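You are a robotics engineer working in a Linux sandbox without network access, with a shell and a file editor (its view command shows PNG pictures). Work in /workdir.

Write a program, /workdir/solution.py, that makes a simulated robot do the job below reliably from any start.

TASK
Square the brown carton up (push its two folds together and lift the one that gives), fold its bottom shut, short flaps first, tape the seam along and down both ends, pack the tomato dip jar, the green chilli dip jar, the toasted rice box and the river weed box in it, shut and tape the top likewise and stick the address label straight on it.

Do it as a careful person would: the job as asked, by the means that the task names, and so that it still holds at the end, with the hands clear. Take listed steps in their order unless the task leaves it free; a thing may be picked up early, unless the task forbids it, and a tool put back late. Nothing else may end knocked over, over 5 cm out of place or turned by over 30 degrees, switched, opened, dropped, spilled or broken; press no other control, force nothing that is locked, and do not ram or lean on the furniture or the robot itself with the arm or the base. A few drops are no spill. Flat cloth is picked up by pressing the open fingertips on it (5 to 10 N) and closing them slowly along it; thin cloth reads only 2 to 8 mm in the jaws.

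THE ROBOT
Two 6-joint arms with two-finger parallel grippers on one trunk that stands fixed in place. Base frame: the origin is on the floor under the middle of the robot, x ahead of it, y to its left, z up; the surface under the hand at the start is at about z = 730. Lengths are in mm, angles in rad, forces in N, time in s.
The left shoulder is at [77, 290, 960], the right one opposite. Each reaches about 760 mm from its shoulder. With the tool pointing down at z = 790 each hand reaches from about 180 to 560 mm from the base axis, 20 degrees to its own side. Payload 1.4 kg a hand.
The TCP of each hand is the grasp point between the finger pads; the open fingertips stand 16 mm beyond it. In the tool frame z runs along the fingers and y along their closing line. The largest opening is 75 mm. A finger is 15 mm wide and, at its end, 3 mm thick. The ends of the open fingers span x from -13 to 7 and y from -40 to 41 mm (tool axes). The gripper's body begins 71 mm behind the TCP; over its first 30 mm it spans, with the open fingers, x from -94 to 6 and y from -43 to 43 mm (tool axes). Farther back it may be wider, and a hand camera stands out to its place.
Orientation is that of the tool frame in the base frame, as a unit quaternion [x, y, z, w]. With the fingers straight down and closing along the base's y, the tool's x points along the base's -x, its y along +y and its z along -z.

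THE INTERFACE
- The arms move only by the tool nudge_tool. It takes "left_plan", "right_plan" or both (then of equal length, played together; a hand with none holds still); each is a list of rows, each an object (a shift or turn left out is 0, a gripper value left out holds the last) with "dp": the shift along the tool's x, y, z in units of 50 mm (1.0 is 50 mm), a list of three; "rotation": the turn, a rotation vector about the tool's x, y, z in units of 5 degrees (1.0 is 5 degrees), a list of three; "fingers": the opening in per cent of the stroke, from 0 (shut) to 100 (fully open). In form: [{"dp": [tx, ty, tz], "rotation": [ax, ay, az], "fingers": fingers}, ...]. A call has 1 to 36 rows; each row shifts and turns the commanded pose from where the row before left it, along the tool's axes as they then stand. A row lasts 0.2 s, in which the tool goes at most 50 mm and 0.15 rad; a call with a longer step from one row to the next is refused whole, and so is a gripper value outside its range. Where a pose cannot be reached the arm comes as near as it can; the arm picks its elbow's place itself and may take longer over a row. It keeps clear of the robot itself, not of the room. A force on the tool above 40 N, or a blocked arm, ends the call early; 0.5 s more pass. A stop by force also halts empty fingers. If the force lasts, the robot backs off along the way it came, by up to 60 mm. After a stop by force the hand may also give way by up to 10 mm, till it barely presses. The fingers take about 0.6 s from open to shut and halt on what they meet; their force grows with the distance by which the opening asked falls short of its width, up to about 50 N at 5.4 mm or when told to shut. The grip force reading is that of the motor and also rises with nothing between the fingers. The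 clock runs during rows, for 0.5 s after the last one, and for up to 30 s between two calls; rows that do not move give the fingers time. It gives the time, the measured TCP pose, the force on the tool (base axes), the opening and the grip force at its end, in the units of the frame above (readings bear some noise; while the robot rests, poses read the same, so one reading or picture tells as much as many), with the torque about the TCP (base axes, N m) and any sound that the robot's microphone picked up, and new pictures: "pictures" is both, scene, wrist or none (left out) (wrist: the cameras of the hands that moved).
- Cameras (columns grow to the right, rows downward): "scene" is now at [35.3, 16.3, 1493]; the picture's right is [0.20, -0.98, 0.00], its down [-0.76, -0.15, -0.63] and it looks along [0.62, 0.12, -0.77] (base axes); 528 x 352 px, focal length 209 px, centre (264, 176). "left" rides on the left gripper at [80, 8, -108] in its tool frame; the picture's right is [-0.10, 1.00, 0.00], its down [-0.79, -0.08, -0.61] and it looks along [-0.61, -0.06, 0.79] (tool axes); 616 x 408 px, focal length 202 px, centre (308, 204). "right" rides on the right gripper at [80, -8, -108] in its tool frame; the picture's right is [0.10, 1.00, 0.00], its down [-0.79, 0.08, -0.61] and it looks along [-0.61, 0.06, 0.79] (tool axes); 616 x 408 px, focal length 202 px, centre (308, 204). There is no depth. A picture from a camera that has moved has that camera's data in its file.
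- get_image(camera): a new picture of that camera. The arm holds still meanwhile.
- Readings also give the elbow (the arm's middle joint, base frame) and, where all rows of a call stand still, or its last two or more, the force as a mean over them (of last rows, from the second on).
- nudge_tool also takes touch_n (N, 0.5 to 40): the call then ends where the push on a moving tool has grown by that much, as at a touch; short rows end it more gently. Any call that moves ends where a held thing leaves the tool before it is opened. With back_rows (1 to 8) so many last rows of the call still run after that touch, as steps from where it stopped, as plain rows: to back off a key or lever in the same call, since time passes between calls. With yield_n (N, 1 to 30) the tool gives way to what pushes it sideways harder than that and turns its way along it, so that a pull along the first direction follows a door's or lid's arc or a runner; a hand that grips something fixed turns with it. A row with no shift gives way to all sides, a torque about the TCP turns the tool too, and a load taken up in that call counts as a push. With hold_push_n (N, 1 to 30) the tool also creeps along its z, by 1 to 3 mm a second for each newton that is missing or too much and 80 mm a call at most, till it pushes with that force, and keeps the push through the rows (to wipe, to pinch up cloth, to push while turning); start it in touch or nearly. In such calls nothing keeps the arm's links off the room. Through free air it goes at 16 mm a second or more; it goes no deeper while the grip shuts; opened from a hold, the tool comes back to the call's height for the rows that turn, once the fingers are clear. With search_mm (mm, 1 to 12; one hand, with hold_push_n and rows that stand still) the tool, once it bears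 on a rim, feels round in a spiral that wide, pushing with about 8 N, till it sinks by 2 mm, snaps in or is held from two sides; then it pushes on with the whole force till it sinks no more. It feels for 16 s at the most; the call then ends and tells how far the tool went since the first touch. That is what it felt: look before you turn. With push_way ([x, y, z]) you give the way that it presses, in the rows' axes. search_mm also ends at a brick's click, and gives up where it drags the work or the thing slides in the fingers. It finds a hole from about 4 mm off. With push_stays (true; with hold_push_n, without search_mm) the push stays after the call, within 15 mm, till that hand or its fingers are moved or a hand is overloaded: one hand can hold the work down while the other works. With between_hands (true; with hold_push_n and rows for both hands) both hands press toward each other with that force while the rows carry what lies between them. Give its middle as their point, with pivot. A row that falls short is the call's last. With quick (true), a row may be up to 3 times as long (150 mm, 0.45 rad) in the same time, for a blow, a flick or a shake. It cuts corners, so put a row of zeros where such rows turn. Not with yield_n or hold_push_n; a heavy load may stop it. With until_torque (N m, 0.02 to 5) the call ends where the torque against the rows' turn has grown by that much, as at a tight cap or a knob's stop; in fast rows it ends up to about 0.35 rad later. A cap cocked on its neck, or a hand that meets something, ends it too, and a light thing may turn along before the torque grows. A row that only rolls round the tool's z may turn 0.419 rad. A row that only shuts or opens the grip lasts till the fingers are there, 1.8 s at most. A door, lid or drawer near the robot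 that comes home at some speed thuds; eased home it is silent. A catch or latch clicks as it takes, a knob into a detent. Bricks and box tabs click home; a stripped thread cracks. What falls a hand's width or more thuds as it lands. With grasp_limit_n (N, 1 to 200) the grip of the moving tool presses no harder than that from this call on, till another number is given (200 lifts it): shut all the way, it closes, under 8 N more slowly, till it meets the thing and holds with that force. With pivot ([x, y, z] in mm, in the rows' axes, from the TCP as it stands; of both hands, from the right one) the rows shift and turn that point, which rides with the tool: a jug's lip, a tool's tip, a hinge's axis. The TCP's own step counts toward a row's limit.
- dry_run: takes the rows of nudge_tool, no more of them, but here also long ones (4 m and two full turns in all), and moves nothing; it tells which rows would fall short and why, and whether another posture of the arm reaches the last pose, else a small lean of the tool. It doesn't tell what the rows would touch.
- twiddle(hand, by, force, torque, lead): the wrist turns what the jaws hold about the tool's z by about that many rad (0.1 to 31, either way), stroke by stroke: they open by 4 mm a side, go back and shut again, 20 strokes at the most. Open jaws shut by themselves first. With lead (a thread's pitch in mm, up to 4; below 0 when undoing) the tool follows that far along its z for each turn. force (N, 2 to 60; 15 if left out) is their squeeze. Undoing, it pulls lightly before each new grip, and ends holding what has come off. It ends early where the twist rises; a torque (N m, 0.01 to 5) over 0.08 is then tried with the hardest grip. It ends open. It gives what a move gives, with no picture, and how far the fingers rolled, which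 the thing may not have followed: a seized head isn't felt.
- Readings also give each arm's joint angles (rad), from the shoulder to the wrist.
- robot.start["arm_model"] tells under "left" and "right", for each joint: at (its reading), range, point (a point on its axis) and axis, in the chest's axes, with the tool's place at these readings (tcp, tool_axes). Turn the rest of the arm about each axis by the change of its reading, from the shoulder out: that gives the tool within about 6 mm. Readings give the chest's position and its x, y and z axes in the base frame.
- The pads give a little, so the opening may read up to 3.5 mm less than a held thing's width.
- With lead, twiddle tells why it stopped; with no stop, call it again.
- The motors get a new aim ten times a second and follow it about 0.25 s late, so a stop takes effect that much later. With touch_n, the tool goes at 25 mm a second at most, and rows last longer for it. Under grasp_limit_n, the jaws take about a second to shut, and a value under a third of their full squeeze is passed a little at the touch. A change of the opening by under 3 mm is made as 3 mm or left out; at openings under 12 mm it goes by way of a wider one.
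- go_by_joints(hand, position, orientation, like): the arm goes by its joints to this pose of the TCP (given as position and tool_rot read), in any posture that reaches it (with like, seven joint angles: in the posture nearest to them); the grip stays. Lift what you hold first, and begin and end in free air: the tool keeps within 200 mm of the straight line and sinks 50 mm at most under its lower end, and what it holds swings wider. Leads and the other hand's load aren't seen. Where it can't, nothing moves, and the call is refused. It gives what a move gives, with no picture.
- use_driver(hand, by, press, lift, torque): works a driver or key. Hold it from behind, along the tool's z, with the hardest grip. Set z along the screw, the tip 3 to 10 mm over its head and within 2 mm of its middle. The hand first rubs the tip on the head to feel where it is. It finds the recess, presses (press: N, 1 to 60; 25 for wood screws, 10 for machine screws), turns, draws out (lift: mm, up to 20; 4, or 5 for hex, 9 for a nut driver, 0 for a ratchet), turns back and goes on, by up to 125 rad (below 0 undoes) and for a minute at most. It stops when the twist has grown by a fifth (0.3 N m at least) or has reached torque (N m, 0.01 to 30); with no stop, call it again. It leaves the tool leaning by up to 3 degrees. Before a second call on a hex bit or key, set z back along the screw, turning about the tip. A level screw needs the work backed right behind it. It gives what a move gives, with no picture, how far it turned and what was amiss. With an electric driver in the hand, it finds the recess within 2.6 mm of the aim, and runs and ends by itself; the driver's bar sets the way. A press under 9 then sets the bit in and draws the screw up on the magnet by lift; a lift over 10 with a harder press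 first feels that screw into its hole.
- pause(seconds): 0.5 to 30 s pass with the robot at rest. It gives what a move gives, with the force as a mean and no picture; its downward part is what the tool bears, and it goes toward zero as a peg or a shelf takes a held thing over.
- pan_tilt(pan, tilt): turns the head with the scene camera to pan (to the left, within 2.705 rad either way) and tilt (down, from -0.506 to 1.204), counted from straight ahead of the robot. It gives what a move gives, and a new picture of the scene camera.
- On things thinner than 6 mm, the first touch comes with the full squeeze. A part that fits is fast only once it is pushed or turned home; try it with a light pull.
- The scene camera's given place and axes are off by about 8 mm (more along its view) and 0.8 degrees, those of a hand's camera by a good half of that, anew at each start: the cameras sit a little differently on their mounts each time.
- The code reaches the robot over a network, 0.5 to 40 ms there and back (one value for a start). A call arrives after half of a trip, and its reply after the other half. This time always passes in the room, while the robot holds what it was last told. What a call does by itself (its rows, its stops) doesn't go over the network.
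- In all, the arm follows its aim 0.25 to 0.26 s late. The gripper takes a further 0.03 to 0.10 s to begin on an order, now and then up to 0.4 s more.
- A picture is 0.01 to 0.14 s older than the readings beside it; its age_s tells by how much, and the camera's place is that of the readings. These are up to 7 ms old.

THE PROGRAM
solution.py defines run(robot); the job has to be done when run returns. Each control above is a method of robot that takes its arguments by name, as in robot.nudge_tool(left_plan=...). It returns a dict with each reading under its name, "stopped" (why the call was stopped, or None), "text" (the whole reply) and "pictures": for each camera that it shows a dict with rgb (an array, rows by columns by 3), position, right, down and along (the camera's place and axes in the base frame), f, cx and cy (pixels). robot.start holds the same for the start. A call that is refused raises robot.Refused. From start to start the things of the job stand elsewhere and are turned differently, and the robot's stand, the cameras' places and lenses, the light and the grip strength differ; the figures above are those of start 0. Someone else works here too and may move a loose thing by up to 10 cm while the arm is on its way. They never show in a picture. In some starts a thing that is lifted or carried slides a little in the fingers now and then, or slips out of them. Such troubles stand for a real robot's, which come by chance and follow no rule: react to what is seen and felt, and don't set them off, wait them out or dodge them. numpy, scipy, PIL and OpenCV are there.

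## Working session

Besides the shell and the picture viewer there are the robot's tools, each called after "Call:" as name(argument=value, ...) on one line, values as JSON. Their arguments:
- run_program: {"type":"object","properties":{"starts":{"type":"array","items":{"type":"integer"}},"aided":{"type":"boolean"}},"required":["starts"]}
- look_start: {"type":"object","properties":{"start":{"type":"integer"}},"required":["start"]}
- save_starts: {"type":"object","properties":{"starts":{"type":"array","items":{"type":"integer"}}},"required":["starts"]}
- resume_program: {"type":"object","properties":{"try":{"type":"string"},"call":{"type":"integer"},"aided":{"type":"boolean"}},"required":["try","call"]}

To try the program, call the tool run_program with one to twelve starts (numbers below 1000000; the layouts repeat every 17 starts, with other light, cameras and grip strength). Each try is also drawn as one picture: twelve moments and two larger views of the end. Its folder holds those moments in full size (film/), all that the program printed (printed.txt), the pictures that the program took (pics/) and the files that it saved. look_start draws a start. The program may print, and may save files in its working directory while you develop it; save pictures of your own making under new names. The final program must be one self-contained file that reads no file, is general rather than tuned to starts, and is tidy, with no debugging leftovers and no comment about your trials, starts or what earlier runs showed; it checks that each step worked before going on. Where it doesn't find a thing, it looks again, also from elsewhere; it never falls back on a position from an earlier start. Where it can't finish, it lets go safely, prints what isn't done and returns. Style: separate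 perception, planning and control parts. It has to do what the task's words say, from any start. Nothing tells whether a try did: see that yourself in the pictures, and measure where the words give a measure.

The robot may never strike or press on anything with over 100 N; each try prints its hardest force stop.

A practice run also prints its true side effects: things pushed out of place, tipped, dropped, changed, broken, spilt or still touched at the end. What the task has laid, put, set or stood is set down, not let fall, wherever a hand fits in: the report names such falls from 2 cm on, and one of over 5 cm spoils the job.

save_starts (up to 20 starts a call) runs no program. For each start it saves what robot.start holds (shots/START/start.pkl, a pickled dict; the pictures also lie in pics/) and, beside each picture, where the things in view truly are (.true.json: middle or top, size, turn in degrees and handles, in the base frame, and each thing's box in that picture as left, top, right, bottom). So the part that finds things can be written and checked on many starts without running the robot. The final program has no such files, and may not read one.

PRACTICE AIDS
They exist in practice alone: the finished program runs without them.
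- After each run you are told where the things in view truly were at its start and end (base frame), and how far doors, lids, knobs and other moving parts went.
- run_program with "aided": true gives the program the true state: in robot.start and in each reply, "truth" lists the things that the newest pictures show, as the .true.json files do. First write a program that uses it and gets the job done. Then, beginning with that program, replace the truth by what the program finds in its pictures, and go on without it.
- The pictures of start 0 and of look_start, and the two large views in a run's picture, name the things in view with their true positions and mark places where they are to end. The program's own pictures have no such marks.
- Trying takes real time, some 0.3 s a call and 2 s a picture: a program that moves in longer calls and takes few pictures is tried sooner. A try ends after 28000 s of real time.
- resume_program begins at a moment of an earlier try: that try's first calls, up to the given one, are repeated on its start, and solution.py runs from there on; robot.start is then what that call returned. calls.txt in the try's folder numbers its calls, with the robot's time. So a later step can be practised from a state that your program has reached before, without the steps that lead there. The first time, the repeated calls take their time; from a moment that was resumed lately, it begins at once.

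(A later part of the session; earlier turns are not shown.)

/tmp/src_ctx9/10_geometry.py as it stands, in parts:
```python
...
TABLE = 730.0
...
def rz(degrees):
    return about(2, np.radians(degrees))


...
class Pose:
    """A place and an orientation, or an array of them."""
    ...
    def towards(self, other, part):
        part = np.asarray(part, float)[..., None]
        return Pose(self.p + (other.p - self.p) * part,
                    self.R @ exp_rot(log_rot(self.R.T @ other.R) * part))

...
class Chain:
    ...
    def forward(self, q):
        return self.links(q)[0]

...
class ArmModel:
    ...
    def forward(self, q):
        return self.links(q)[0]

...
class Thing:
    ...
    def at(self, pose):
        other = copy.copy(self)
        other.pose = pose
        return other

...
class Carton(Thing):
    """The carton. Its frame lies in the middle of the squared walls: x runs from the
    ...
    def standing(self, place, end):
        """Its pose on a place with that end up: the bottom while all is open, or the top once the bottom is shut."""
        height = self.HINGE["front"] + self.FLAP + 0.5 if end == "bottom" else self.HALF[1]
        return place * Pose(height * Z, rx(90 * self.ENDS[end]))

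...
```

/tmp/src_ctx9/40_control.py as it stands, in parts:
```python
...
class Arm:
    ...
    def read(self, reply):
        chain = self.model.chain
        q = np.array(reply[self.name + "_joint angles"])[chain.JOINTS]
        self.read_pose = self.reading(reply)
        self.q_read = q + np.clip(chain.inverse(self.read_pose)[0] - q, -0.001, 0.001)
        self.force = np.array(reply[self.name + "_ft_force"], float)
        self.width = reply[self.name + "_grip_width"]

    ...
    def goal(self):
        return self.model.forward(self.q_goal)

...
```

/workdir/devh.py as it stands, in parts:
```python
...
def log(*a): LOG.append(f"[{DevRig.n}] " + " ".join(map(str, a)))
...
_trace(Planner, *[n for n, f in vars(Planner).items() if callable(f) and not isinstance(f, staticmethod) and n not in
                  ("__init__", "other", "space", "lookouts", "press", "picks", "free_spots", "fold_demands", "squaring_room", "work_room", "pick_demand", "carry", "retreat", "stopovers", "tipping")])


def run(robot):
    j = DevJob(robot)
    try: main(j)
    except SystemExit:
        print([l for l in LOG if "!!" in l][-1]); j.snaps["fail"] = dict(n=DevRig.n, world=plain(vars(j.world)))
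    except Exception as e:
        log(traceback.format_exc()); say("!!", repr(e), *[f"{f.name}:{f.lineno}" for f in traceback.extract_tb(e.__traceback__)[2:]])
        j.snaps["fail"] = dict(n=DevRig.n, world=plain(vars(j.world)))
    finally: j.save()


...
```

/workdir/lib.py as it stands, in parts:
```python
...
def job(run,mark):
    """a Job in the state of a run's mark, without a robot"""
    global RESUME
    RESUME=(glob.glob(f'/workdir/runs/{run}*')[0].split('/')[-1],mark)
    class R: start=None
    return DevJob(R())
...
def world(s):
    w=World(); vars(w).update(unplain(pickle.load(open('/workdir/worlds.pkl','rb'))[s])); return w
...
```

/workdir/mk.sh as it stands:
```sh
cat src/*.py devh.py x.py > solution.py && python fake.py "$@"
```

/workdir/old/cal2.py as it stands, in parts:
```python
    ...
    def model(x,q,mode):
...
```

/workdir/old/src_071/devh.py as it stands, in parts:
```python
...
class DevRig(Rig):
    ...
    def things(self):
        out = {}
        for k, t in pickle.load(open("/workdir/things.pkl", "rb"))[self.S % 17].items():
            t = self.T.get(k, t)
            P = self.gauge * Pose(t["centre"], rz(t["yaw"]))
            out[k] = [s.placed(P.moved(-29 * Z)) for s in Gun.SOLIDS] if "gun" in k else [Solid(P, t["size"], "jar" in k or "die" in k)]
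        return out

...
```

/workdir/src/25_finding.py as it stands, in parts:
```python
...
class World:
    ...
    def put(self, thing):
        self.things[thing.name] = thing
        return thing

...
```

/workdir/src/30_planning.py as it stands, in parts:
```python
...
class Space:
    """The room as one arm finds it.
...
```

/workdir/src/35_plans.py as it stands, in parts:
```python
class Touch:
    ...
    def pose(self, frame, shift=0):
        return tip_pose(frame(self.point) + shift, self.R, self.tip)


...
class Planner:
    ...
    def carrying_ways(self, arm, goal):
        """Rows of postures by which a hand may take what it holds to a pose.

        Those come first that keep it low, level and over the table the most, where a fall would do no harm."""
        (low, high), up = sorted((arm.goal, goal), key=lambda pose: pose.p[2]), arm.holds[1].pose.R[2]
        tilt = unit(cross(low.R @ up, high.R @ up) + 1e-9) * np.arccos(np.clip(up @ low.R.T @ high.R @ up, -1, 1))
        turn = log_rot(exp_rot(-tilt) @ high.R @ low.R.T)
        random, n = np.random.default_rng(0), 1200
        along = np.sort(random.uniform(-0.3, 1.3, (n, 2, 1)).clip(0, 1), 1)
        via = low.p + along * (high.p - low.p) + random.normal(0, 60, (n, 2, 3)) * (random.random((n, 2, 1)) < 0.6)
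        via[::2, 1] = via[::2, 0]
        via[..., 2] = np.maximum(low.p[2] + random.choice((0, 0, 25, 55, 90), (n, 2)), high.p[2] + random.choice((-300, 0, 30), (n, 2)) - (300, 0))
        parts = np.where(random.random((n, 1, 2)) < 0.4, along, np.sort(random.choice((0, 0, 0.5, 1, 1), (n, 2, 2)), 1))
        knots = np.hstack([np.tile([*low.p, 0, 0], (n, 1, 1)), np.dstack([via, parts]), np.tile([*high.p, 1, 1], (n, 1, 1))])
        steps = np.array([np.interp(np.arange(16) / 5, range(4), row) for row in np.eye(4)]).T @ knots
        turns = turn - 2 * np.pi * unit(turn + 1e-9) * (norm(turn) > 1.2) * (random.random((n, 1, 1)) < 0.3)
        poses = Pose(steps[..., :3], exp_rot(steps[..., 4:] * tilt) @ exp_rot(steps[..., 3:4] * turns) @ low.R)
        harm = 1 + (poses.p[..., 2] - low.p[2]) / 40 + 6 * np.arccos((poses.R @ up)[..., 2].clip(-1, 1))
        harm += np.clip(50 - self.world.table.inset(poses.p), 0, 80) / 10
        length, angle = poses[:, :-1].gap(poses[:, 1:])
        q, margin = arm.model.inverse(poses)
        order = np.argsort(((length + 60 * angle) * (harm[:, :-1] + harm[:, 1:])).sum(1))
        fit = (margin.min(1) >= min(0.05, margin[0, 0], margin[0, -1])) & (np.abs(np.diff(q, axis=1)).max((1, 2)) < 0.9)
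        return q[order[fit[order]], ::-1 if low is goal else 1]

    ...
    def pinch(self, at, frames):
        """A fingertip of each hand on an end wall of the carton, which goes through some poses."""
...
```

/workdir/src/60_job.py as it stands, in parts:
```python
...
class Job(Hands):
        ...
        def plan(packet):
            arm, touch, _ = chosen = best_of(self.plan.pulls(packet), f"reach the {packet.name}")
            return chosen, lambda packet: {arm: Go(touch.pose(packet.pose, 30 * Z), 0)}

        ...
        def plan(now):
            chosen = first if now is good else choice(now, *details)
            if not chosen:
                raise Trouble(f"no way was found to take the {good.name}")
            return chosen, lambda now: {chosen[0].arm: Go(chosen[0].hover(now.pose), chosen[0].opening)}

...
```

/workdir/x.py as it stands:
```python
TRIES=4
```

```bash
cd /workdir && cat > /tmp/e.py <<'E'
s=open('devh.py').read()
s=s.replace('''def run(robot):
    j = DevJob''','''def _first_free(self, ways, _f=Space.first_free):
    t = time.process_time(); r = _f(self, ways)
    p = r and self.model.forward(np.array(r))
    log("low way", len(ways), f"{time.process_time() - t:.1f}s", r and " ".join(str((x - (0, 0, TABLE)).round(0).astype(int)) for x in p.p[[*range(0, len(r) - 1, 3), -1]]))
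    return r


Space.first_free = _first_free


def run(robot):
    j = DevJob''')
s=s.replace('''"stopovers", "tipping")''','''"stopovers", "tipping", "carrying_ways")''')
open('devh.py','w').write(s)
E
python /tmp/e.py; ./mk.sh 8 13; grep -h "low way" /tmp/fk/log8.txt /tmp/fk/log13.txt | cut -c1-200
```

```text
8 40s ok calls 669
13 42s ok calls 665
[10] low way 940 1.1s [412  68  92] [455  28  92] [469  14 104] [469  14 122] [ 409 -254  104] [ 369 -433   92]
[21] low way 1109 1.9s [ 386 -128  103] [ 423 -341  136] [ 415 -456  147] [ 385 -522  147] [ 385 -522  114] [ 385 -522   92]
[102] low way 1179 0.1s [ 370 -422   92] [ 374 -391   92] [ 375 -380   92] [ 375 -380   92] [ 370 -304   92] [ 366 -252   92]
[113] low way 865 2.7s None
[201] low way 994 0.2s [ 530 -468   57] [ 528 -483   57] [ 528 -489   57] [ 528 -489   57] [ 527 -504   57] [ 526 -515   57]
[212] low way 66 0.3s None
[226] low way 1042 0.2s [ 631 -299  322] [ 623 -290  313] [ 620 -287  310]
[287] low way 62 0.5s None
[334] low way 267 0.6s [ 366 -253  113] [ 366 -253  167] [ 366 -253  216] [ 366 -253  263] [ 416 -145  263] [449 -73 263]
[352] low way 449 0.4s [362  51 113] [363  16 167] [375 -19 228] [392 -54 293] [401 -87 275] [ 407 -108  263]
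[372] low way 1127 0.1s [404 166  66] [404 166  66] [393 137  66] [376  93  66]
[384] low way 132 0.2s [376  85  74] [392  59  89] [397  50 152] [397  50 240] [454 -46 240] [ 493 -111  240]
[404] low way 980 0.1s [539 153  61] [497 137  61] [440 116  61] [376  93  61]
[416] low way 901 1.4s [380  87  82] [381  84 136] [386  46 186] [392 -10 234] [431 -89 234] [ 457 -141  234]
[495] low way 3 0.0s None
[509] low way 974 0.3s [ 631 -299  248] [ 623 -290  239] [ 620 -287  236]
[572] low way 55 0.3s None
[661] low way 994 0.3s [ 526 -510   57] [ 527 -498   57] [ 529 -482   57] [ 530 -463   57]
[10] low way 734 0.1s [508  87  92] [507 101  92] [505 120  92] [503 141  92]
[22] low way 1075 0.4s [423  41  92] [422 -26  92] [ 420 -149  102] [ 417 -299  117] [ 414 -413  102] [ 413 -489   92]
[104] low way 1080 0.1s [ 414 -478   92] [ 418 -447   92] [ 420 -437   92] [ 420 -437   92] [ 416 -351   92] [ 413 -294   92]
[182] low way 793 0.2s [ 568 -497   57] [ 567 -501   57] [ 566 -507   57] [ 564 -514   57]
[193] low way 24 0.1s None
[207] low way 925 0.2s [ 655 -299  322] [ 648 -290  313] [ 645 -287  310]
[268] low way 50 0.4s None
[314] low way 913 0.2s [501 132  92] [493 106  92] [460  85  92] [413  66  92]
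[326] low way 110 0.2s [417  56  95] [430  27  95] [434  17 162] [434  17 263] [458 -37 263] [474 -73 263]
[345] low way 673 0.6s [ 413 -279  113] [ 412 -235  167] [ 411 -221  216] [ 411 -221  263] [ 423 -153  263] [ 431 -108  263]
[363] low way 960 2.6s None
[375] low way 559 0.8s [ 508 -346   80] [ 509 -332  113] [ 509 -328  170] [ 509 -328  240] [ 514 -197  240] [ 518 -110  240]
[394] low way 1073 2.8s None
[406] low way 1066 0.9s [ 416 -254   75] [ 416 -254  108] [ 421 -241  165] [ 430 -221  234] [ 461 -173  234] [ 482 -141  234]
[488] low way 0 0.0s None
[504] low way 852 0.3s [ 656 -299  248] [ 648 -290  239] [ 645 -286  236]
[568] low way 45 0.2s None
[657] low way 793 0.2s [ 565 -510   57] [ 568 -499   57] [ 569 -496   57] [ 569 -496   57] [ 569 -496   57]
```

```bash
cd /workdir && cat > /tmp/e.py <<'E'
import re
s=open('src/35_plans.py').read()
a=s.index('        random, n = np.random.default_rng(0), 1200\n'); b=s.index('        turns = turn - 2 * np.pi')
s=s[:a]+'''        random, n = np.random.default_rng(0), 2500
        parts = np.sort(random.uniform(-0.5, 1.5, (n, 2, 4)).clip(0, 1), 1)
        via = low.p + parts[..., [0, 0, 1]] * (high.p - low.p)
        via[..., :2] += random.normal(size=(n, 2, 2)) * random.choice((0, 0, 50, 120), (n, 2, 1))
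        via[..., 2] += random.choice((0, 0, 0, 30, 60, 100), (n, 2))
        via[::3, 1, :2] = via[::3, 0, :2]
        knots = np.hstack([np.tile([*low.p, 0, 0], (n, 1, 1)), np.dstack([via, parts[..., 2:]]), np.tile([*high.p, 1, 1], (n, 1, 1))])
        steps = np.column_stack([np.interp(np.arange(16) / 5, range(4), row) for row in np.eye(4)]) @ knots
'''+s[b:]
open('src/35_plans.py','w').write(s)
E
python /tmp/e.py; ./mk.sh 8 13; grep -h "low way" /tmp/fk/log8.txt /tmp/fk/log13.txt | cut -c1-200
```

```text
8 43s ok calls 670
13 41s ok calls 665
[10] low way 1816 2.3s [419  54  98] [486 -28 116] [ 452 -206  110] [ 369 -433   92] [ 369 -433   92]
[21] low way 2151 3.9s [375 -91 104] [ 377 -193  140] [ 380 -331  152] [ 384 -487  152] [ 385 -508  116] [ 385 -522   92]
[102] low way 2289 0.1s [ 370 -421   92] [ 373 -387   92] [ 371 -327   92] [ 366 -252   92]
[113] low way 1595 5.0s None
[201] low way 2044 0.2s [ 530 -463   57] [ 530 -463   57] [ 529 -475   57] [ 528 -492   57] [ 527 -505   57] [ 526 -515   57]
[212] low way 88 0.5s [ 503 -511   77] [ 465 -475  137] [ 506 -439  201] [ 587 -404  268] [ 615 -343  302] [ 633 -302  325]
[227] low way 2051 0.2s [ 631 -299  322] [ 623 -290  313] [ 620 -287  310]
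[288] low way 86 0.3s [327  62 315] [327  62 333] [ 408 -142  287] [ 528 -448  210] [ 520 -493  118] [ 515 -523   57]
[335] low way 487 0.8s [ 374 -249  126] [ 398 -240  217] [ 405 -237  254] [ 405 -237  263] [ 432 -138  263] [449 -73 263]
[354] low way 666 0.6s [365  47 114] [375   0 172] [379 -15 225] [379 -15 274] [395 -71 268] [ 407 -108  263]
[373] low way 2208 0.1s [403 164  66] [403 164  66] [392 136  66] [376  93  66]
[385] low way 222 0.2s [374  89  75] [384  72  93] [403  39 165] [428  -2 265] [467 -67 250] [ 493 -111  240]
[405] low way 1936 0.1s [532 150  61] [470 127  61] [423 110  61] [383  95  61] [379  94  61] [376  93  61]
[417] low way 1539 2.1s [380  88  79] [380  88 125] [387  67 178] [398  35 234] [433 -71 234] [ 457 -141  234]
[496] low way 16 0.1s None
[510] low way 1971 0.3s [ 631 -299  248] [ 623 -290  239] [ 620 -287  236]
[573] low way 80 0.5s None
[662] low way 2044 0.3s [ 526 -508   57] [ 528 -490   57] [ 529 -477   57] [ 530 -465   57] [ 530 -464   57] [ 530 -463   57]
[10] low way 1472 0.1s [508  87  92] [507 102  92] [505 121  92] [503 141  92] [503 141  92]
[22] low way 2004 1.4s [427  41  92] [437 -28  92] [ 432 -104  104] [ 419 -184  122] [ 415 -367  104] [ 413 -489   92]
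[105] low way 2149 0.1s [ 414 -482   92] [ 418 -463   92] [ 417 -391   92] [ 413 -294   92] [ 413 -294   92]
[183] low way 1631 0.2s [ 567 -502   57] [ 567 -502   57] [ 566 -506   57] [ 564 -514   57]
[194] low way 46 0.3s [ 545 -507   81] [ 520 -462  153] [ 511 -447  213] [ 511 -447  267] [ 599 -360  301] [ 658 -302  325]
[209] low way 1848 0.2s [ 655 -299  322] [ 648 -290  313] [ 645 -287  310]
[270] low way 81 0.5s [359  44 312] [377 -11 321] [ 449 -223  268] [ 548 -515  186] [ 551 -520  108] [ 553 -523   57]
[316] low way 1772 0.7s [500 135  92] [491 117  92] [458  93  92] [413  66  92] [413  66  92]
[328] low way 167 0.3s [413  66  95] [413  66  95] [422  45 158] [437  13 251] [459 -38 258] [474 -73 263]
[346] low way 1065 0.8s [ 414 -281  126] [ 418 -242  217] [ 422 -206  254] [ 425 -171  263] [ 429 -133  263] [ 431 -108  263]
[364] low way 1797 4.9s None
[376] low way 843 1.0s [ 508 -347   97] [ 508 -335  182] [ 509 -315  219] [ 510 -291  232] [ 515 -183  236] [ 518 -110  240]
[394] low way 2004 5.2s [381 130  73] [282  12 109] [ 315 -116  137] [ 413 -249  161] [ 413 -249  101] [ 413 -249   61]
[406] low way 1818 1.3s [ 416 -254   89] [ 416 -254  166] [ 427 -235  208] [ 443 -207  234] [ 466 -167  234] [ 482 -141  234]
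[488] low way 7 0.0s None
[504] low way 1631 0.3s [ 656 -299  248] [ 648 -290  239] [ 645 -286  236]
[568] low way 68 0.4s [359  44 241] [378 -11 258] [ 449 -223  229] [ 548 -515  177] [ 551 -520  105] [ 553 -523   57]
[657] low way 1631 0.2s [ 564 -513   57] [ 564 -513   57] [ 566 -506   57] [ 569 -496   57] [ 569 -496   57]
```

```bash
cd /workdir && cat > /tmp/s.py <<'E'
from lib import *
for run,mark,end in (('122_start35','fold1','bottom'),('122_start35','chilli','top')):
    j=job(run,mark); c=j.carton; goal=c.standing(j.place,end); print(mark)
    for n in list(j.world.things):
        if 'jar' in n or 'box' in n: del j.world.things[n]
    for dyaw in (-25,0,25):
        rows=[]
        for dx in (-90,-45,0,45,90):
            r=''
            for dy in (90,45,0,-45,-90):
                cc=j.world.put(c.at(Pose(goal.p+(dx,dy,0),rz(dyaw)@goal.R)))
                try: j.plan.pinch(20*Carton.ENDS[end]*Y,cc.pose.towards(goal,np.linspace(0,1,3))); r+='o'
                except Trouble: r+='.'
            rows.append(r)
        print(dyaw,*rows)
E
python - < /tmp/s.py; grep -n "!!\|==" runs/122_start36/log.txt | cut -c1-170; grep -n "find.*carton" runs/122_start36/log.txt | sed -n '8,30p' | cut -c1-220
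```

```text
fold1
-25 ooooo ooooo ooooo ooooo ooooo
0 ooooo ooooo ooooo ooooo ooooo
25 ooooo ooooo oooo. oo... .....
chilli
-25 ooooo ooooo ooooo ooooo ooooo
0 ooooo ooooo ooooo ooooo ooooo
25 ..ooo ooooo oooo. oo... .....
30:[59] == survey
72:[98] !! square Trouble('a move ended early: stopped in row 2 (left hand): the held thing left the tool; the commanded pose is now the measured one') square_up:2793 mak
155:[187] !! square Trouble('the river weed box was not found') square_up:2793 make_room:2769 clear:2708 <genexpr>:2708 carry:2752 locate:2551
245:[290] == square
272:[320] == up1
367:[425] == fold1
368:[425] !! tape1 Trouble('no way was found to lead the tape gun') tape:3144 wrapped:3550 stroke:1906 choose:1330 best_of:1325
375:[435] !! tape1 Trouble('no way was found to pinch the carton') tape:3143 keep_in_place:2950 bring_to_place:2943 lead_pinched:2917 approach:2561 plan:2913 wrapped:3550
381:[443] !! tape1 Trouble('no way was found to pinch the carton') tape:3143 keep_in_place:2950 bring_to_place:2943 lead_pinched:2917 approach:2561 plan:2913 wrapped:3550
387:[451] !! tape1 Trouble('no way was found to pinch the carton') tape:3143 keep_in_place:2950 bring_to_place:2943 lead_pinched:2917 approach:2561 plan:2913 wrapped:3550
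223:[264] find ['left', 'right'] carton [436. -12. 809.] yaw -105 Y[ 97. -26.  -1.] sh 30 Ft=3 Rt=7 Lb=3 | moved [ 7. -6. -2.] | TRUE carton [438. -13. 809.] yaw -105 Y[ 97. -26.  -0.] sh 31 
244:[290] find ['left'] carton [443.  16. 805.] yaw -107 Y[ 96. -29.  -2.] sh 89 Ft=-3 Rb=5 Rt=8 Bb=-3 | moved [ 0. -0. -4.] | TRUE carton [445.  12. 809.] yaw -108 Y[ 95. -30.   0.] sh 90 
248:[293] find ['right'] carton [445.  16. 809.] yaw -108 Y[ 95. -31.  -1.] sh 89 Fb=-3 Rt=8 Lt=3 | moved [2. 0. 3.] | TRUE carton [445.  13. 809.] yaw -107 Y[ 95. -30.  -0.] sh 90 
258:[304] find ['right'] carton [ 509. -105.  853.] yaw -120 Y[  -0.   -1. -100.] sh 76  | moved [24. 25. -1.] | TRUE carton [ 509. -105.  854.] yaw -120 Y[  -0.   -0. -100.] sh 76 
261:[309] find ['right'] carton [ 507. -106.  853.] yaw -120 Y[  -1.    0. -100.] sh 77 Ft=3 | moved [-3. -0.  1.] | TRUE carton [ 509. -105.  854.] yaw -120 Y[   0.   -0. -100.] sh 76 
271:[320] find ['right'] carton [ 493. -128.  852.] yaw -52 Y[  -0.   -0. -100.] sh 79  | moved [ 8.  2. -1.] | TRUE carton [ 492. -127.  854.] yaw -52 Y[  -0.   -0. -100.] sh 79 
275:[323] find ['right'] carton [ 493. -127.  852.] yaw -52 Y[  -1.   -0. -100.] sh 79  | moved [-0.  1. -0.] | TRUE carton [ 492. -127.  854.] yaw -52 Y[  -0.   -0. -100.] sh 79 
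285:[334] find ['right'] carton [ 487. -140.  851.] yaw -58 Y[  -0.    1. -100.] sh 87 Lb=56 | moved [ -6. -14.  -1.] | TRUE carton [ 486. -141.  854.] yaw -59 Y[  -0.    0. -100.] sh 87 Lb=50
288:[338] find ['right'] carton [ 485. -142.  852.] yaw -59 Y[  -1.   -0. -100.] sh 87 Lb=56 | moved [-1. -2.  1.] | TRUE carton [ 486. -141.  854.] yaw -59 Y[  -0.   -0. -100.] sh 87 Lb=50
296:[347] find ['right'] carton [ 483. -141.  852.] yaw -59 Y[  -0.    0. -100.] sh 87 Rb=57 Lb=56 | moved [-2.  1. -1.] | TRUE carton [ 484. -141.  854.] yaw -59 Y[  -0.   -0. -100.] sh 87 Rb=50 Lb=50
300:[352] find ['left'] carton [ 483. -139.  852.] yaw -59 Y[  -0.    0. -100.] sh 87 Rb=52 Rt=-4 Lb=51 | moved [-0.  2.  0.] | TRUE carton [ 484. -141.  854.] yaw -59 Y[  -0.    0. -100.] sh 87 Rb=50 Lb=50
308:[361] find ['right'] carton [ 483. -142.  853.] yaw -59 Y[  -1.   -0. -100.] sh 87 Fb=-3 Rb=52 Lb=51 | moved [ 1. -3.  1.] | TRUE carton [ 484. -141.  854.] yaw -59 Y[  -0.   -0. -100.] sh 87 Rb=50 Lb=50
325:[379] find ['right'] carton [ 484. -139.  853.] yaw -59 Y[  -0.    1. -100.] sh 88 Rb=82 Bt=-4 Lb=51 | moved [-3.  1.  0.] | TRUE carton [ 484. -142.  854.] yaw -59 Y[   0.    0. -100.] sh 88 Rb=75 Lb=50
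343:[399] find ['right'] carton [ 495. -149.  853.] yaw -57 Y[  -2.    1. -100.] sh 91 Rb=86 Rt=-4 Bb=34 Lb=87 | moved [11. -9. -0.] | TRUE carton [ 496. -150.  854.] yaw -57 Y[   0.   -0. -100.] sh 91 Rb=83 Bb=33 Lb=87
346:[402] find ['right'] carton [ 496. -151.  853.] yaw -57 Y[  -2.    1. -100.] sh 91 Rb=86 Rt=-5 Bb=33 Lb=87 | moved [ 1. -2.  1.] | TRUE carton [ 496. -150.  854.] yaw -57 Y[   0.   -0. -100.] sh 91 Rb=83 Bb=33 Lb=87
353:[410] find ['right'] carton [ 497. -149.  853.] yaw -57 Y[  -2.    0. -100.] sh 91 Rb=89 Rt=-5 Bb=49 Lb=88 | moved [ 1.  2. -1.] | TRUE carton [ 497. -148.  854.] yaw -57 Y[  -0.   -0. -100.] sh 91 Rb=86 Bb=50 Lb=88
357:[415] find ['left'] carton [ 498. -145.  852.] yaw -57 Y[  -2.   -1. -100.] sh 91 Ft=3 Rb=90 Bb=50 Lb=84 | moved [ 1.  4. -0.] | TRUE carton [ 497. -148.  854.] yaw -57 Y[   0.    0. -100.] sh 91 Rb=86 Bb=50 Lb=88
366:[425] find ['left'] carton [ 494. -142.  853.] yaw -57 Y[   0.    0. -100.] sh 90 Fb=50 Rb=89 Bb=49 Lb=82 | moved [-3.  2.  0.] | TRUE carton [ 495. -145.  854.] yaw -57 Y[   0.    0. -100.] sh 90 Fb=49 Rb=87 Bb=49 L
```

```bash
cd /workdir && export OMP_NUM_THREADS=1 OPENBLAS_NUM_THREADS=1 && cat src/*.py devh.py x.py > solution.py && (python fake.py 2 4 > /tmp/f1.txt 2>&1 & python fake.py 15 10 > /tmp/f2.txt 2>&1; wait); cat /tmp/f1.txt /tmp/f2.txt | cut -c1-200; cat x.py; nproc
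```

```text
2 80s ok calls 704
4 41s ok calls 696
15 38s ok calls 655
10 37s ok calls 635
TRIES=4
1
```

Call:
run_program(starts=[36,40,42,44,47,49,37,45,46,48,50,58], aided=true)

```text
start 36: the program ran to its end; ended at 1482 s after 1024 calls; force stops 0; side effects: ct gun is still touched; picture: runs/123_start36/film.png
truly, at the start (base frame, mm): tomato dip jar middle [557.0, 136.0, 763.0], turned 172.0 degrees; brown carton inside top [375.0, -54.0, 808.0], turned -134.0 degrees; green chilli dip jar middle [502.0, 207.0, 763.0], turned -170.0 degrees; toasted rice box middle [480.0, 70.0, 750.0], turned 54.0 degrees; river weed box middle [588.0, 36.0, 747.0], turned -48.0 degrees; address label middle [672.0, -19.0, 805.0], turned -135.0 degrees; brown carton back wall middle [300.0, -191.0, 741.0], turned to 178.0 degrees (shut 90.0, open 0.0); brown carton back bottom flap middle [239.0, -130.0, 741.0], turned to 0.0 degrees (shut 90.0, open 0.0); brown carton right bottom flap middle [220.0, -155.0, 734.0], turned to -0.0 degrees (shut 90.0, open 0.0); brown carton front bottom flap middle [344.0, -23.0, 732.0], turned to 0.0 degrees (shut 90.0, open 0.0); brown carton left wall middle [427.0, -62.0, 738.0], turned to 2.0 degrees (shut 90.0, open 0.0); brown carton left bottom flap middle [368.0, -5.0, 738.0], turned to 0.0 degrees (shut 90.0, open 0.0); brown carton back top flap middle [362.0, -251.0, 741.0], turned to 0.0 degrees (shut 90.0, open 0.0); brown carton front top flap middle [467.0, -144.0, 732.0], turned to 0.0 degrees (shut 90.0, open 0.0); brown carton left top flap middle [485.0, -120.0, 738.0], turned to 0.0 degrees (shut 90.0, open 0.0); red tape gun middle [208.0, -339.0, 759.0], turned -38.0 degrees
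truly, at the end (base frame, mm): brown carton middle [547.0, -92.0, 780.0], turned -50.0 degrees; toasted rice box middle [521.0, -114.0, 757.0], turned -138.0 degrees; river weed box middle [474.0, -145.0, 755.0], turned -140.0 degrees; address label middle [672.0, -19.0, 805.0], turned -135.0 degrees; red tape gun middle [316.0, -349.0, 788.0], turned 57.0 degrees; brown carton back wall middle [429.0, -190.0, 780.0], turned to 90.0 degrees (shut 90.0, open 0.0); brown carton back top flap middle [451.0, -172.0, 853.0], turned to 48.8 degrees (shut 90.0, open 0.0); brown carton back bottom flap middle [458.0, -166.0, 732.0], turned to 90.0 degrees (shut 90.0, open 0.0); brown carton right top flap middle [532.0, -194.0, 826.0], turned to 86.9 degrees (shut 90.0, open 0.0); brown carton right bottom flap middle [532.0, -194.0, 735.0], turned to 89.7 degrees (shut 90.0, open 0.0); brown carton left top flap middle [444.0, -88.0, 826.0], turned to 86.9 degrees (shut 90.0, open 0.0); carton leaflet middle [651.0, -335.0, 863.0], turned -135.0 degrees; brown carton left wall middle [420.0, -59.0, 780.0], turned to 90.0 degrees (shut 90.0, open 0.0); brown carton front top flap middle [526.0, -110.0, 854.0], turned to 48.1 degrees (shut 90.0, open 0.0)
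truly, parts that move: brown carton back wall turns from 90 (shut) to 0 (open) degrees: 178 at the start, 45 to 178 on the way, 90 at the end; brown carton back bottom flap turns from 90 (shut) to 0 (open) degrees: 0 at the start, -15.2 to 90.3 on the way, 90 at the end; brown carton right bottom flap turns from 90 (shut) to 0 (open) degrees: -0 at the start, -3.3 to 152.4 on the way, 89.7 at the end; brown carton front bottom flap turns from 90 (shut) to 0 (open) degrees: 0 at the start, -2.1 to 90.3 on the way, 90 at the end; brown carton left wall turns from 90 (shut) to 0 (open) degrees: 2 at the start, 2 to 135 on the way, 90 at the end; brown carton left bottom flap turns from 90 (shut) to 0 (open) degrees: 0 at the start, 0 to 100.7 on the way, 89.7 at the end; brown carton back top flap turns from 90 (shut) to 0 (open) degrees: 0 at the start, -2 to 90.3 on the way, 48.8 at the end; brown carton front top flap turns from 90 (shut) to 0 (open) degrees: 0 at the start, -8.9 to 90.3 on the way, 48.1 at the end
Trouble with the step 'pack the toasted rice box': the grip missed the toasted rice box
Trouble with the step 'tape its top': no free way for the arm was found
Trouble with the step 'tape its top': no free way for the arm was found
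Trouble with the step 'tape its top': no free way for the arm was found
[1024] !! tape2 Trouble('no free way for the arm was found') tape:3212 go:2560 route:1225 route_with:1255 grow_trees:1294
calls 1024

start 40: the program ran to its end; ended at 1456 s after 1048 calls; force stops 0; side effects: none; picture: runs/123_start40/film.png
truly, at the start (base frame, mm): brown carton middle [508.0, -167.0, 732.0], turned -94.0 degrees; tomato dip jar middle [419.0, 20.0, 763.0], turned 50.0 degrees; brown carton inside top [466.0, -164.0, 808.0], turned -94.0 degrees; green chilli dip jar middle [428.0, 117.0, 763.0], turned -171.0 degrees; toasted rice box middle [609.0, 23.0, 750.0], turned -126.0 degrees; river weed box middle [553.0, 143.0, 747.0], turned -113.0 degrees; address label middle [710.0, 74.0, 805.0], turned -90.0 degrees; brown carton left bottom flap middle [427.0, -131.0, 738.0], turned to 0.0 degrees (shut 90.0, open 0.0); brown carton front bottom flap middle [421.0, -161.0, 732.0], turned to 0.0 degrees (shut 90.0, open 0.0); brown carton back bottom flap middle [412.0, -311.0, 741.0], turned to 0.0 degrees (shut 90.0, open 0.0); brown carton left wall middle [510.0, -136.0, 738.0], turned to 2.0 degrees (shut 90.0, open 0.0); brown carton back wall middle [498.0, -316.0, 741.0], turned to 178.0 degrees (shut 90.0, open 0.0); brown carton left top flap middle [592.0, -142.0, 738.0], turned to 0.0 degrees (shut 90.0, open 0.0); black die middle [516.0, 390.0, 742.0], turned -90.0 degrees; brown carton front top flap middle [594.0, -172.0, 732.0], turned to 0.0 degrees (shut 90.0, open 0.0); brass die middle [516.0, 310.0, 742.0], turned -90.0 degrees
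truly, at the end (base frame, mm): brown carton middle [563.0, -89.0, 780.0], turned -52.0 degrees; address label middle [526.0, -120.0, 830.0], turned -143.0 degrees; black die middle [516.0, 390.0, 742.0], turned -90.0 degrees; brass die middle [516.0, 310.0, 742.0], turned -90.0 degrees; copper die middle [516.0, 230.0, 742.0], turned -90.0 degrees; noodle press base middle [568.0, 580.0, 818.0], turned -90.0 degrees
truly, parts that move: brown carton left bottom flap turns from 90 (shut) to 0 (open) degrees: 0 at the start, 0 to 102.8 on the way, 89.7 at the end; brown carton front bottom flap turns from 90 (shut) to 0 (open) degrees: 0 at the start, -0.1 to 90.3 on the way, 90 at the end; brown carton back bottom flap turns from 90 (shut) to 0 (open) degrees: 0 at the start, -6.6 to 90.3 on the way, 90 at the end; brown carton left wall turns from 90 (shut) to 0 (open) degrees: 2 at the start, 2 to 135 on the way, 89.2 at the end; brown carton back wall turns from 90 (shut) to 0 (open) degrees: 178 at the start, 45 to 178 on the way, 90.8 at the end; brown carton left top flap turns from 90 (shut) to 0 (open) degrees: 0 at the start, -0.1 to 103.9 on the way, 89.9 at the end; brown carton front top flap turns from 90 (shut) to 0 (open) degrees: 0 at the start, -15.1 to 90.3 on the way, 90.2 at the end; brown carton back top flap turns from 90 (shut) to 0 (open) degrees: 0 at the start, -0.7 to 90.3 on the way, 89.9 at the end
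[1048] undone []
calls 1048

start 42: the program ran to its end; ended at 642 s after 484 calls; force stops 0; side effects: none; picture: runs/123_start42/film.png
truly, at the start (base frame, mm): tomato dip jar middle [387.0, 80.0, 763.0], turned -70.0 degrees; brown carton inside top [511.0, -120.0, 808.0], turned -124.0 degrees; green chilli dip jar middle [360.0, -62.0, 763.0], turned 80.0 degrees; toasted rice box middle [393.0, 167.0, 750.0], turned -78.0 degrees; river weed box middle [544.0, 153.0, 747.0], turned -171.0 degrees; address label middle [695.0, 117.0, 805.0], turned -74.0 degrees; brown carton back bottom flap middle [391.0, -220.0, 741.0], turned to 0.0 degrees (shut 90.0, open 0.0); brown carton right bottom flap middle [378.0, -248.0, 734.0], turned to -0.0 degrees (shut 90.0, open 0.0); brown carton back wall middle [463.0, -268.0, 741.0], turned to 178.0 degrees (shut 90.0, open 0.0); brown carton front bottom flap middle [474.0, -95.0, 732.0], turned to 0.0 degrees (shut 90.0, open 0.0); brown carton left bottom flap middle [494.0, -73.0, 738.0], turned to 0.0 degrees (shut 90.0, open 0.0); copper die middle [466.0, 280.0, 742.0], turned -90.0 degrees; brown carton left wall middle [563.0, -118.0, 738.0], turned to 2.0 degrees (shut 90.0, open 0.0); brown carton back top flap middle [535.0, -316.0, 741.0], turned to 0.0 degrees (shut 90.0, open 0.0); brass die middle [466.0, 360.0, 742.0], turned -90.0 degrees; brown carton front top flap middle [618.0, -191.0, 732.0], turned to 0.0 degrees (shut 90.0, open 0.0)
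truly, at the end (base frame, mm): brown carton middle [424.0, -184.0, 854.0], turned -48.0 degrees; tomato dip jar middle [350.0, -267.0, 763.0], turned -69.0 degrees; brown carton inside top [481.0, -132.0, 896.0], turned -48.0 degrees; green chilli dip jar middle [428.0, -280.0, 763.0], turned 79.0 degrees; toasted rice box middle [393.0, 167.0, 750.0], turned -78.0 degrees; river weed box middle [544.0, 153.0, 747.0], turned -171.0 degrees; address label middle [695.0, 117.0, 805.0], turned -74.0 degrees; black die middle [466.0, 440.0, 742.0], turned -90.0 degrees; brass die middle [466.0, 360.0, 742.0], turned -90.0 degrees; copper die middle [466.0, 280.0, 742.0], turned -90.0 degrees; wing nut middle [561.0, 440.0, 740.0], turned -90.0 degrees; wing nut middle [561.0, 365.0, 740.0], turned -90.0 degrees; noodle press base middle [518.0, 630.0, 818.0], turned -90.0 degrees; hand wheel middle [561.0, 280.0, 737.0], turned -90.0 degrees
truly, parts that move: brown carton back bottom flap turns from 90 (shut) to 0 (open) degrees: 0 at the start, -24.4 to 90.3 on the way, 46.5 at the end; brown carton right bottom flap turns from 90 (shut) to 0 (open) degrees: -0 at the start, -0 to 152.9 on the way, 86.8 at the end; brown carton back wall turns from 90 (shut) to 0 (open) degrees: 178 at the start, 45 to 178 on the way, 90.2 at the end; brown carton front bottom flap turns from 90 (shut) to 0 (open) degrees: 0 at the start, -2 to 90.3 on the way, 48.9 at the end; brown carton left bottom flap turns from 90 (shut) to 0 (open) degrees: 0 at the start, 0 to 106.4 on the way, 86.9 at the end; brown carton left wall turns from 90 (shut) to 0 (open) degrees: 2 at the start, 2 to 135 on the way, 89.5 at the end; brown carton back top flap turns from 90 (shut) to 0 (open)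 degrees: 0 at the start, -0.1 to 3.4 on the way, 1.3 at the end; brown carton front top flap turns from 90 (shut) to 0 (open) degrees: 0 at the start, -1.7 to 2.3 on the way, 0.2 at the end
Trouble with the step 'tape its bottom': a move ended early: stopped in row 5 (right hand): the held thing left the tool; the commanded pose is now the measured one
Trouble with the step 'tape its bottom': a move ended early: stopped in row 19 (right hand): the held thing left the tool; the commanded pose is now the measured one
Trouble in getting clear: the tape gun was not found
Trouble with the step 'tape its bottom': no way was found to reach the tape gun
[484] !! tape1 Trouble('no way was found to reach the tape gun') tape:3208 wrapped:3611 gun_haul:1982 choose:1350 best_of:1345
calls 484

start 44: the program ran to its end; ended at 1606 s after 1172 calls; force stops 0; side effects: none; picture: runs/123_start44/film.png
truly, at the start (base frame, mm): brown carton middle [426.0, -116.0, 732.0], turned -83.0 degrees; tomato dip jar middle [320.0, 80.0, 763.0], turned -3.0 degrees; brown carton inside top [384.0, -120.0, 808.0], turned -83.0 degrees; green chilli dip jar middle [367.0, 161.0, 763.0], turned 76.0 degrees; toasted rice box middle [422.0, 60.0, 750.0], turned 99.0 degrees; river weed box middle [491.0, 151.0, 747.0], turned -38.0 degrees; address label middle [589.0, 92.0, 805.0], turned -86.0 degrees; brown carton left bottom flap middle [340.0, -95.0, 738.0], turned to 0.0 degrees (shut 90.0, open 0.0); copper die middle [416.0, 280.0, 742.0], turned -90.0 degrees; brown carton front bottom flap middle [340.0, -126.0, 732.0], turned to 0.0 degrees (shut 90.0, open 0.0); brown carton left wall middle [422.0, -86.0, 738.0], turned to 2.0 degrees (shut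 90.0, open 0.0); brass die middle [416.0, 360.0, 742.0], turned -90.0 degrees; hand wheel middle [511.0, 280.0, 737.0], turned -90.0 degrees; brown carton back bottom flap middle [357.0, -275.0, 741.0], turned to 0.0 degrees (shut 90.0, open 0.0); brown carton left top flap middle [504.0, -76.0, 738.0], turned to 0.0 degrees (shut 90.0, open 0.0); label feeder middle [615.0, 93.0, 767.0], turned -86.0 degrees
truly, at the end (base frame, mm): brown carton middle [550.0, -88.0, 780.0], turned -51.0 degrees; address label middle [516.0, -116.0, 830.0], turned -141.0 degrees; black die middle [416.0, 440.0, 742.0], turned -90.0 degrees; brass die middle [416.0, 360.0, 742.0], turned -90.0 degrees; copper die middle [416.0, 280.0, 742.0], turned -90.0 degrees; wing nut middle [511.0, 440.0, 740.0], turned -90.0 degrees; wing nut middle [511.0, 365.0, 740.0], turned -90.0 degrees; noodle press base middle [468.0, 630.0, 818.0], turned -90.0 degrees; hand wheel middle [511.0, 280.0, 737.0], turned -90.0 degrees; red tape gun middle [454.0, -496.0, 759.0], turned 2.0 degrees
truly, parts that move: brown carton left bottom flap turns from 90 (shut) to 0 (open) degrees: 0 at the start, 0 to 101.9 on the way, 89.7 at the end; brown carton front bottom flap turns from 90 (shut) to 0 (open) degrees: 0 at the start, -2.6 to 90.3 on the way, 90 at the end; brown carton left wall turns from 90 (shut) to 0 (open) degrees: 2 at the start, 2 to 135 on the way, 88.6 at the end; brown carton back bottom flap turns from 90 (shut) to 0 (open) degrees: 0 at the start, -26.9 to 90.3 on the way, 90 at the end; brown carton left top flap turns from 90 (shut) to 0 (open) degrees: 0 at the start, 0 to 101.4 on the way, 89.8 at the end; brown carton back wall turns from 90 (shut) to 0 (open) degrees: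 178 at the start, 45 to 178 on the way, 91.4 at the end; brown carton back top flap turns from 90 (shut) to 0 (open) degrees: 0 at the start, -6.8 to 90.3 on the way, 89.9 at the end; brown carton front top flap turns from 90 (shut) to 0 (open) degrees: 0 at the start, -7.4 to 90.3 on the way, 90.2 at the end
Trouble with the step 'tape its bottom': the tape on the bottom has a gap
[1172] undone []
calls 1172

start 47: the program ran to its end; ended at 1691 s after 1245 calls; force stops 0; side effects: none; picture: runs/123_start47/film.png
truly, at the start (base frame, mm): tomato dip jar middle [510.0, 81.0, 763.0], turned -78.0 degrees; brown carton inside top [530.0, -128.0, 808.0], turned -127.0 degrees; green chilli dip jar middle [425.0, 62.0, 763.0], turned -164.0 degrees; toasted rice box middle [575.0, 175.0, 750.0], turned -55.0 degrees; river weed box middle [416.0, 167.0, 747.0], turned -154.0 degrees; address label middle [732.0, 130.0, 805.0], turned -88.0 degrees; brown carton back bottom flap middle [405.0, -222.0, 741.0], turned to 0.0 degrees (shut 90.0, open 0.0); brown carton right bottom flap middle [390.0, -248.0, 734.0], turned to -0.0 degrees (shut 90.0, open 0.0); black die middle [516.0, 440.0, 742.0], turned -90.0 degrees; brass die middle [516.0, 360.0, 742.0], turned -90.0 degrees; brown carton front bottom flap middle [495.0, -101.0, 732.0], turned to 0.0 degrees (shut 90.0, open 0.0); brown carton left bottom flap middle [516.0, -79.0, 738.0], turned to 0.0 degrees (shut 90.0, open 0.0); brown carton back wall middle [475.0, -273.0, 741.0], turned to 178.0 degrees (shut 90.0, open 0.0); copper die middle [516.0, 280.0, 742.0], turned -90.0 degrees; noodle press base middle [568.0, 630.0, 818.0], turned -90.0 degrees; wing nut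 middle [611.0, 440.0, 740.0], turned -90.0 degrees
truly, at the end (base frame, mm): brown carton middle [552.0, -88.0, 780.0], turned -51.0 degrees; address label middle [514.0, -117.0, 830.0], turned -141.0 degrees; black die middle [516.0, 440.0, 742.0], turned -90.0 degrees; brass die middle [516.0, 360.0, 742.0], turned -90.0 degrees; copper die middle [516.0, 280.0, 742.0], turned -90.0 degrees
truly, parts that move: brown carton back bottom flap turns from 90 (shut) to 0 (open) degrees: 0 at the start, -25.7 to 90.3 on the way, 90 at the end; brown carton right bottom flap turns from 90 (shut) to 0 (open) degrees: -0 at the start, -0 to 157.4 on the way, 89.7 at the end; brown carton front bottom flap turns from 90 (shut) to 0 (open) degrees: 0 at the start, -1.9 to 90.3 on the way, 90 at the end; brown carton left bottom flap turns from 90 (shut) to 0 (open) degrees: 0 at the start, 0 to 101.3 on the way, 89.7 at the end; brown carton back wall turns from 90 (shut) to 0 (open) degrees: 178 at the start, 45 to 178 on the way, 91.1 at the end; brown carton left wall turns from 90 (shut) to 0 (open) degrees: 2 at the start, 2 to 135 on the way, 88.9 at the end; brown carton back top flap turns from 90 (shut) to 0 (open) degrees: 0 at the start, -0.8 to 90.3 on the way, 89.9 at the end; brown carton left top flap turns from 90 (shut) to 0 (open) degrees: 0 at the start, 0 to 102.8 on the way, 89.9 at the end
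Trouble with the step 'pack the tomato dip jar': a move ended early: stopped in row 20 (left hand): the held thing left the tool; the commanded pose is now the measured one
Trouble with the step 'tape its top': the roller left its way
[1245] undone []
calls 1245

start 49: the program ran to its end; ended at 1518 s after 1113 calls; force stops 0; side effects: none; picture: runs/123_start49/film.png
truly, at the start (base frame, mm): brown carton middle [477.0, -26.0, 732.0], turned -79.0 degrees; tomato dip jar middle [382.0, 130.0, 763.0], turned 93.0 degrees; brown carton inside top [436.0, -34.0, 808.0], turned -79.0 degrees; green chilli dip jar middle [363.0, 212.0, 763.0], turned -86.0 degrees; toasted rice box middle [481.0, 161.0, 750.0], turned -149.0 degrees; river weed box middle [275.0, 272.0, 747.0], turned -158.0 degrees; address label middle [641.0, 170.0, 805.0], turned -91.0 degrees; brown carton front bottom flap middle [392.0, -42.0, 732.0], turned to 0.0 degrees (shut 90.0, open 0.0); brown carton left bottom flap middle [390.0, -12.0, 738.0], turned to 0.0 degrees (shut 90.0, open 0.0); brown carton back bottom flap middle [420.0, -189.0, 741.0], turned to 0.0 degrees (shut 90.0, open 0.0); copper die middle [416.0, 330.0, 742.0], turned -90.0 degrees; brown carton left wall middle [471.0, 4.0, 738.0], turned to 2.0 degrees (shut 90.0, open 0.0); brass die middle [416.0, 410.0, 742.0], turned -90.0 degrees; brown carton back wall middle [505.0, -173.0, 741.0], turned to 178.0 degrees (shut 90.0, open 0.0); hand wheel middle [511.0, 330.0, 737.0], turned -90.0 degrees; wing nut middle [511.0, 415.0, 740.0], turned -90.0 degrees
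truly, at the end (base frame, mm): brown carton middle [551.0, -95.0, 780.0], turned -50.0 degrees; tomato dip jar middle [475.0, -62.0, 770.0], turned -162.0 degrees; address label middle [514.0, -127.0, 830.0], turned -141.0 degrees; brass die middle [416.0, 410.0, 742.0], turned -90.0 degrees; black die middle [416.0, 490.0, 742.0], turned -90.0 degrees; copper die middle [416.0, 330.0, 742.0], turned -90.0 degrees; wing nut middle [511.0, 415.0, 740.0], turned -90.0 degrees; wing nut middle [511.0, 490.0, 740.0], turned -90.0 degrees; hand wheel middle [511.0, 330.0, 737.0], turned -90.0 degrees; noodle press base middle [468.0, 680.0, 818.0], turned -90.0 degrees; press spindle middle [621.0, 370.0, 780.0], turned -90.0 degrees
truly, parts that move: brown carton front bottom flap turns from 90 (shut) to 0 (open) degrees: 0 at the start, -2.5 to 90.3 on the way, 90 at the end; brown carton left bottom flap turns from 90 (shut) to 0 (open) degrees: 0 at the start, 0 to 103.4 on the way, 89.7 at the end; brown carton back bottom flap turns from 90 (shut) to 0 (open) degrees: 0 at the start, -26.7 to 90.3 on the way, 90 at the end; brown carton left wall turns from 90 (shut) to 0 (open) degrees: 2 at the start, 2 to 135 on the way, 88.6 at the end; brown carton back wall turns from 90 (shut) to 0 (open) degrees: 178 at the start, 45 to 178 on the way, 91.4 at the end; brown carton left top flap turns from 90 (shut) to 0 (open) degrees: 0 at the start, -1 to 103.4 on the way, 89.9 at the end; brown carton back top flap turns from 90 (shut) to 0 (open) degrees: 0 at the start, -0.9 to 90.3 on the way, 89.9 at the end; brown carton right bottom flap turns from 90 (shut) to 0 (open) degrees: -0 at the start, -4.1 to 153.2 on the way, 89.7 at the end
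[1113] undone []
calls 1113

start 37: the program ran to its end; ended at 1550 s after 1145 calls; force stops 0; side effects: none; picture: runs/123_start37/film.png
truly, at the start (base frame, mm): brown carton middle [523.0, -137.0, 732.0], turned -83.0 degrees; tomato dip jar middle [425.0, 74.0, 763.0], turned -155.0 degrees; brown carton inside top [481.0, -142.0, 808.0], turned -83.0 degrees; green chilli dip jar middle [373.0, 153.0, 763.0], turned 174.0 degrees; toasted rice box middle [674.0, -26.0, 750.0], turned 97.0 degrees; river weed box middle [474.0, 148.0, 747.0], turned -88.0 degrees; address label middle [617.0, 96.0, 805.0], turned -82.0 degrees; brown carton left bottom flap middle [438.0, -117.0, 738.0], turned to 0.0 degrees (shut 90.0, open 0.0); brown carton front bottom flap middle [437.0, -147.0, 732.0], turned to 0.0 degrees (shut 90.0, open 0.0); brown carton back bottom flap middle [455.0, -296.0, 741.0], turned to 0.0 degrees (shut 90.0, open 0.0); brown carton left wall middle [520.0, -107.0, 738.0], turned to 2.0 degrees (shut 90.0, open 0.0); brown carton back wall middle [541.0, -286.0, 741.0], turned to 178.0 degrees (shut 90.0, open 0.0); black die middle [466.0, 440.0, 742.0], turned -90.0 degrees; brown carton left top flap middle [602.0, -97.0, 738.0], turned to 0.0 degrees (shut 90.0, open 0.0); brown carton front top flap middle [609.0, -127.0, 732.0], turned to 0.0 degrees (shut 90.0, open 0.0); brass die middle [466.0, 360.0, 742.0], turned -90.0 degrees
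truly, at the end (base frame, mm): brown carton middle [548.0, -94.0, 780.0], turned -51.0 degrees; address label middle [512.0, -125.0, 830.0], turned -141.0 degrees; black die middle [466.0, 440.0, 742.0], turned -90.0 degrees; brass die middle [466.0, 360.0, 742.0], turned -90.0 degrees; copper die middle [466.0, 280.0, 742.0], turned -90.0 degrees; wing nut middle [561.0, 440.0, 740.0], turned -90.0 degrees; wing nut middle [561.0, 365.0, 740.0], turned -90.0 degrees; noodle press base middle [518.0, 630.0, 818.0], turned -90.0 degrees; hand wheel middle [561.0, 280.0, 737.0], turned -90.0 degrees
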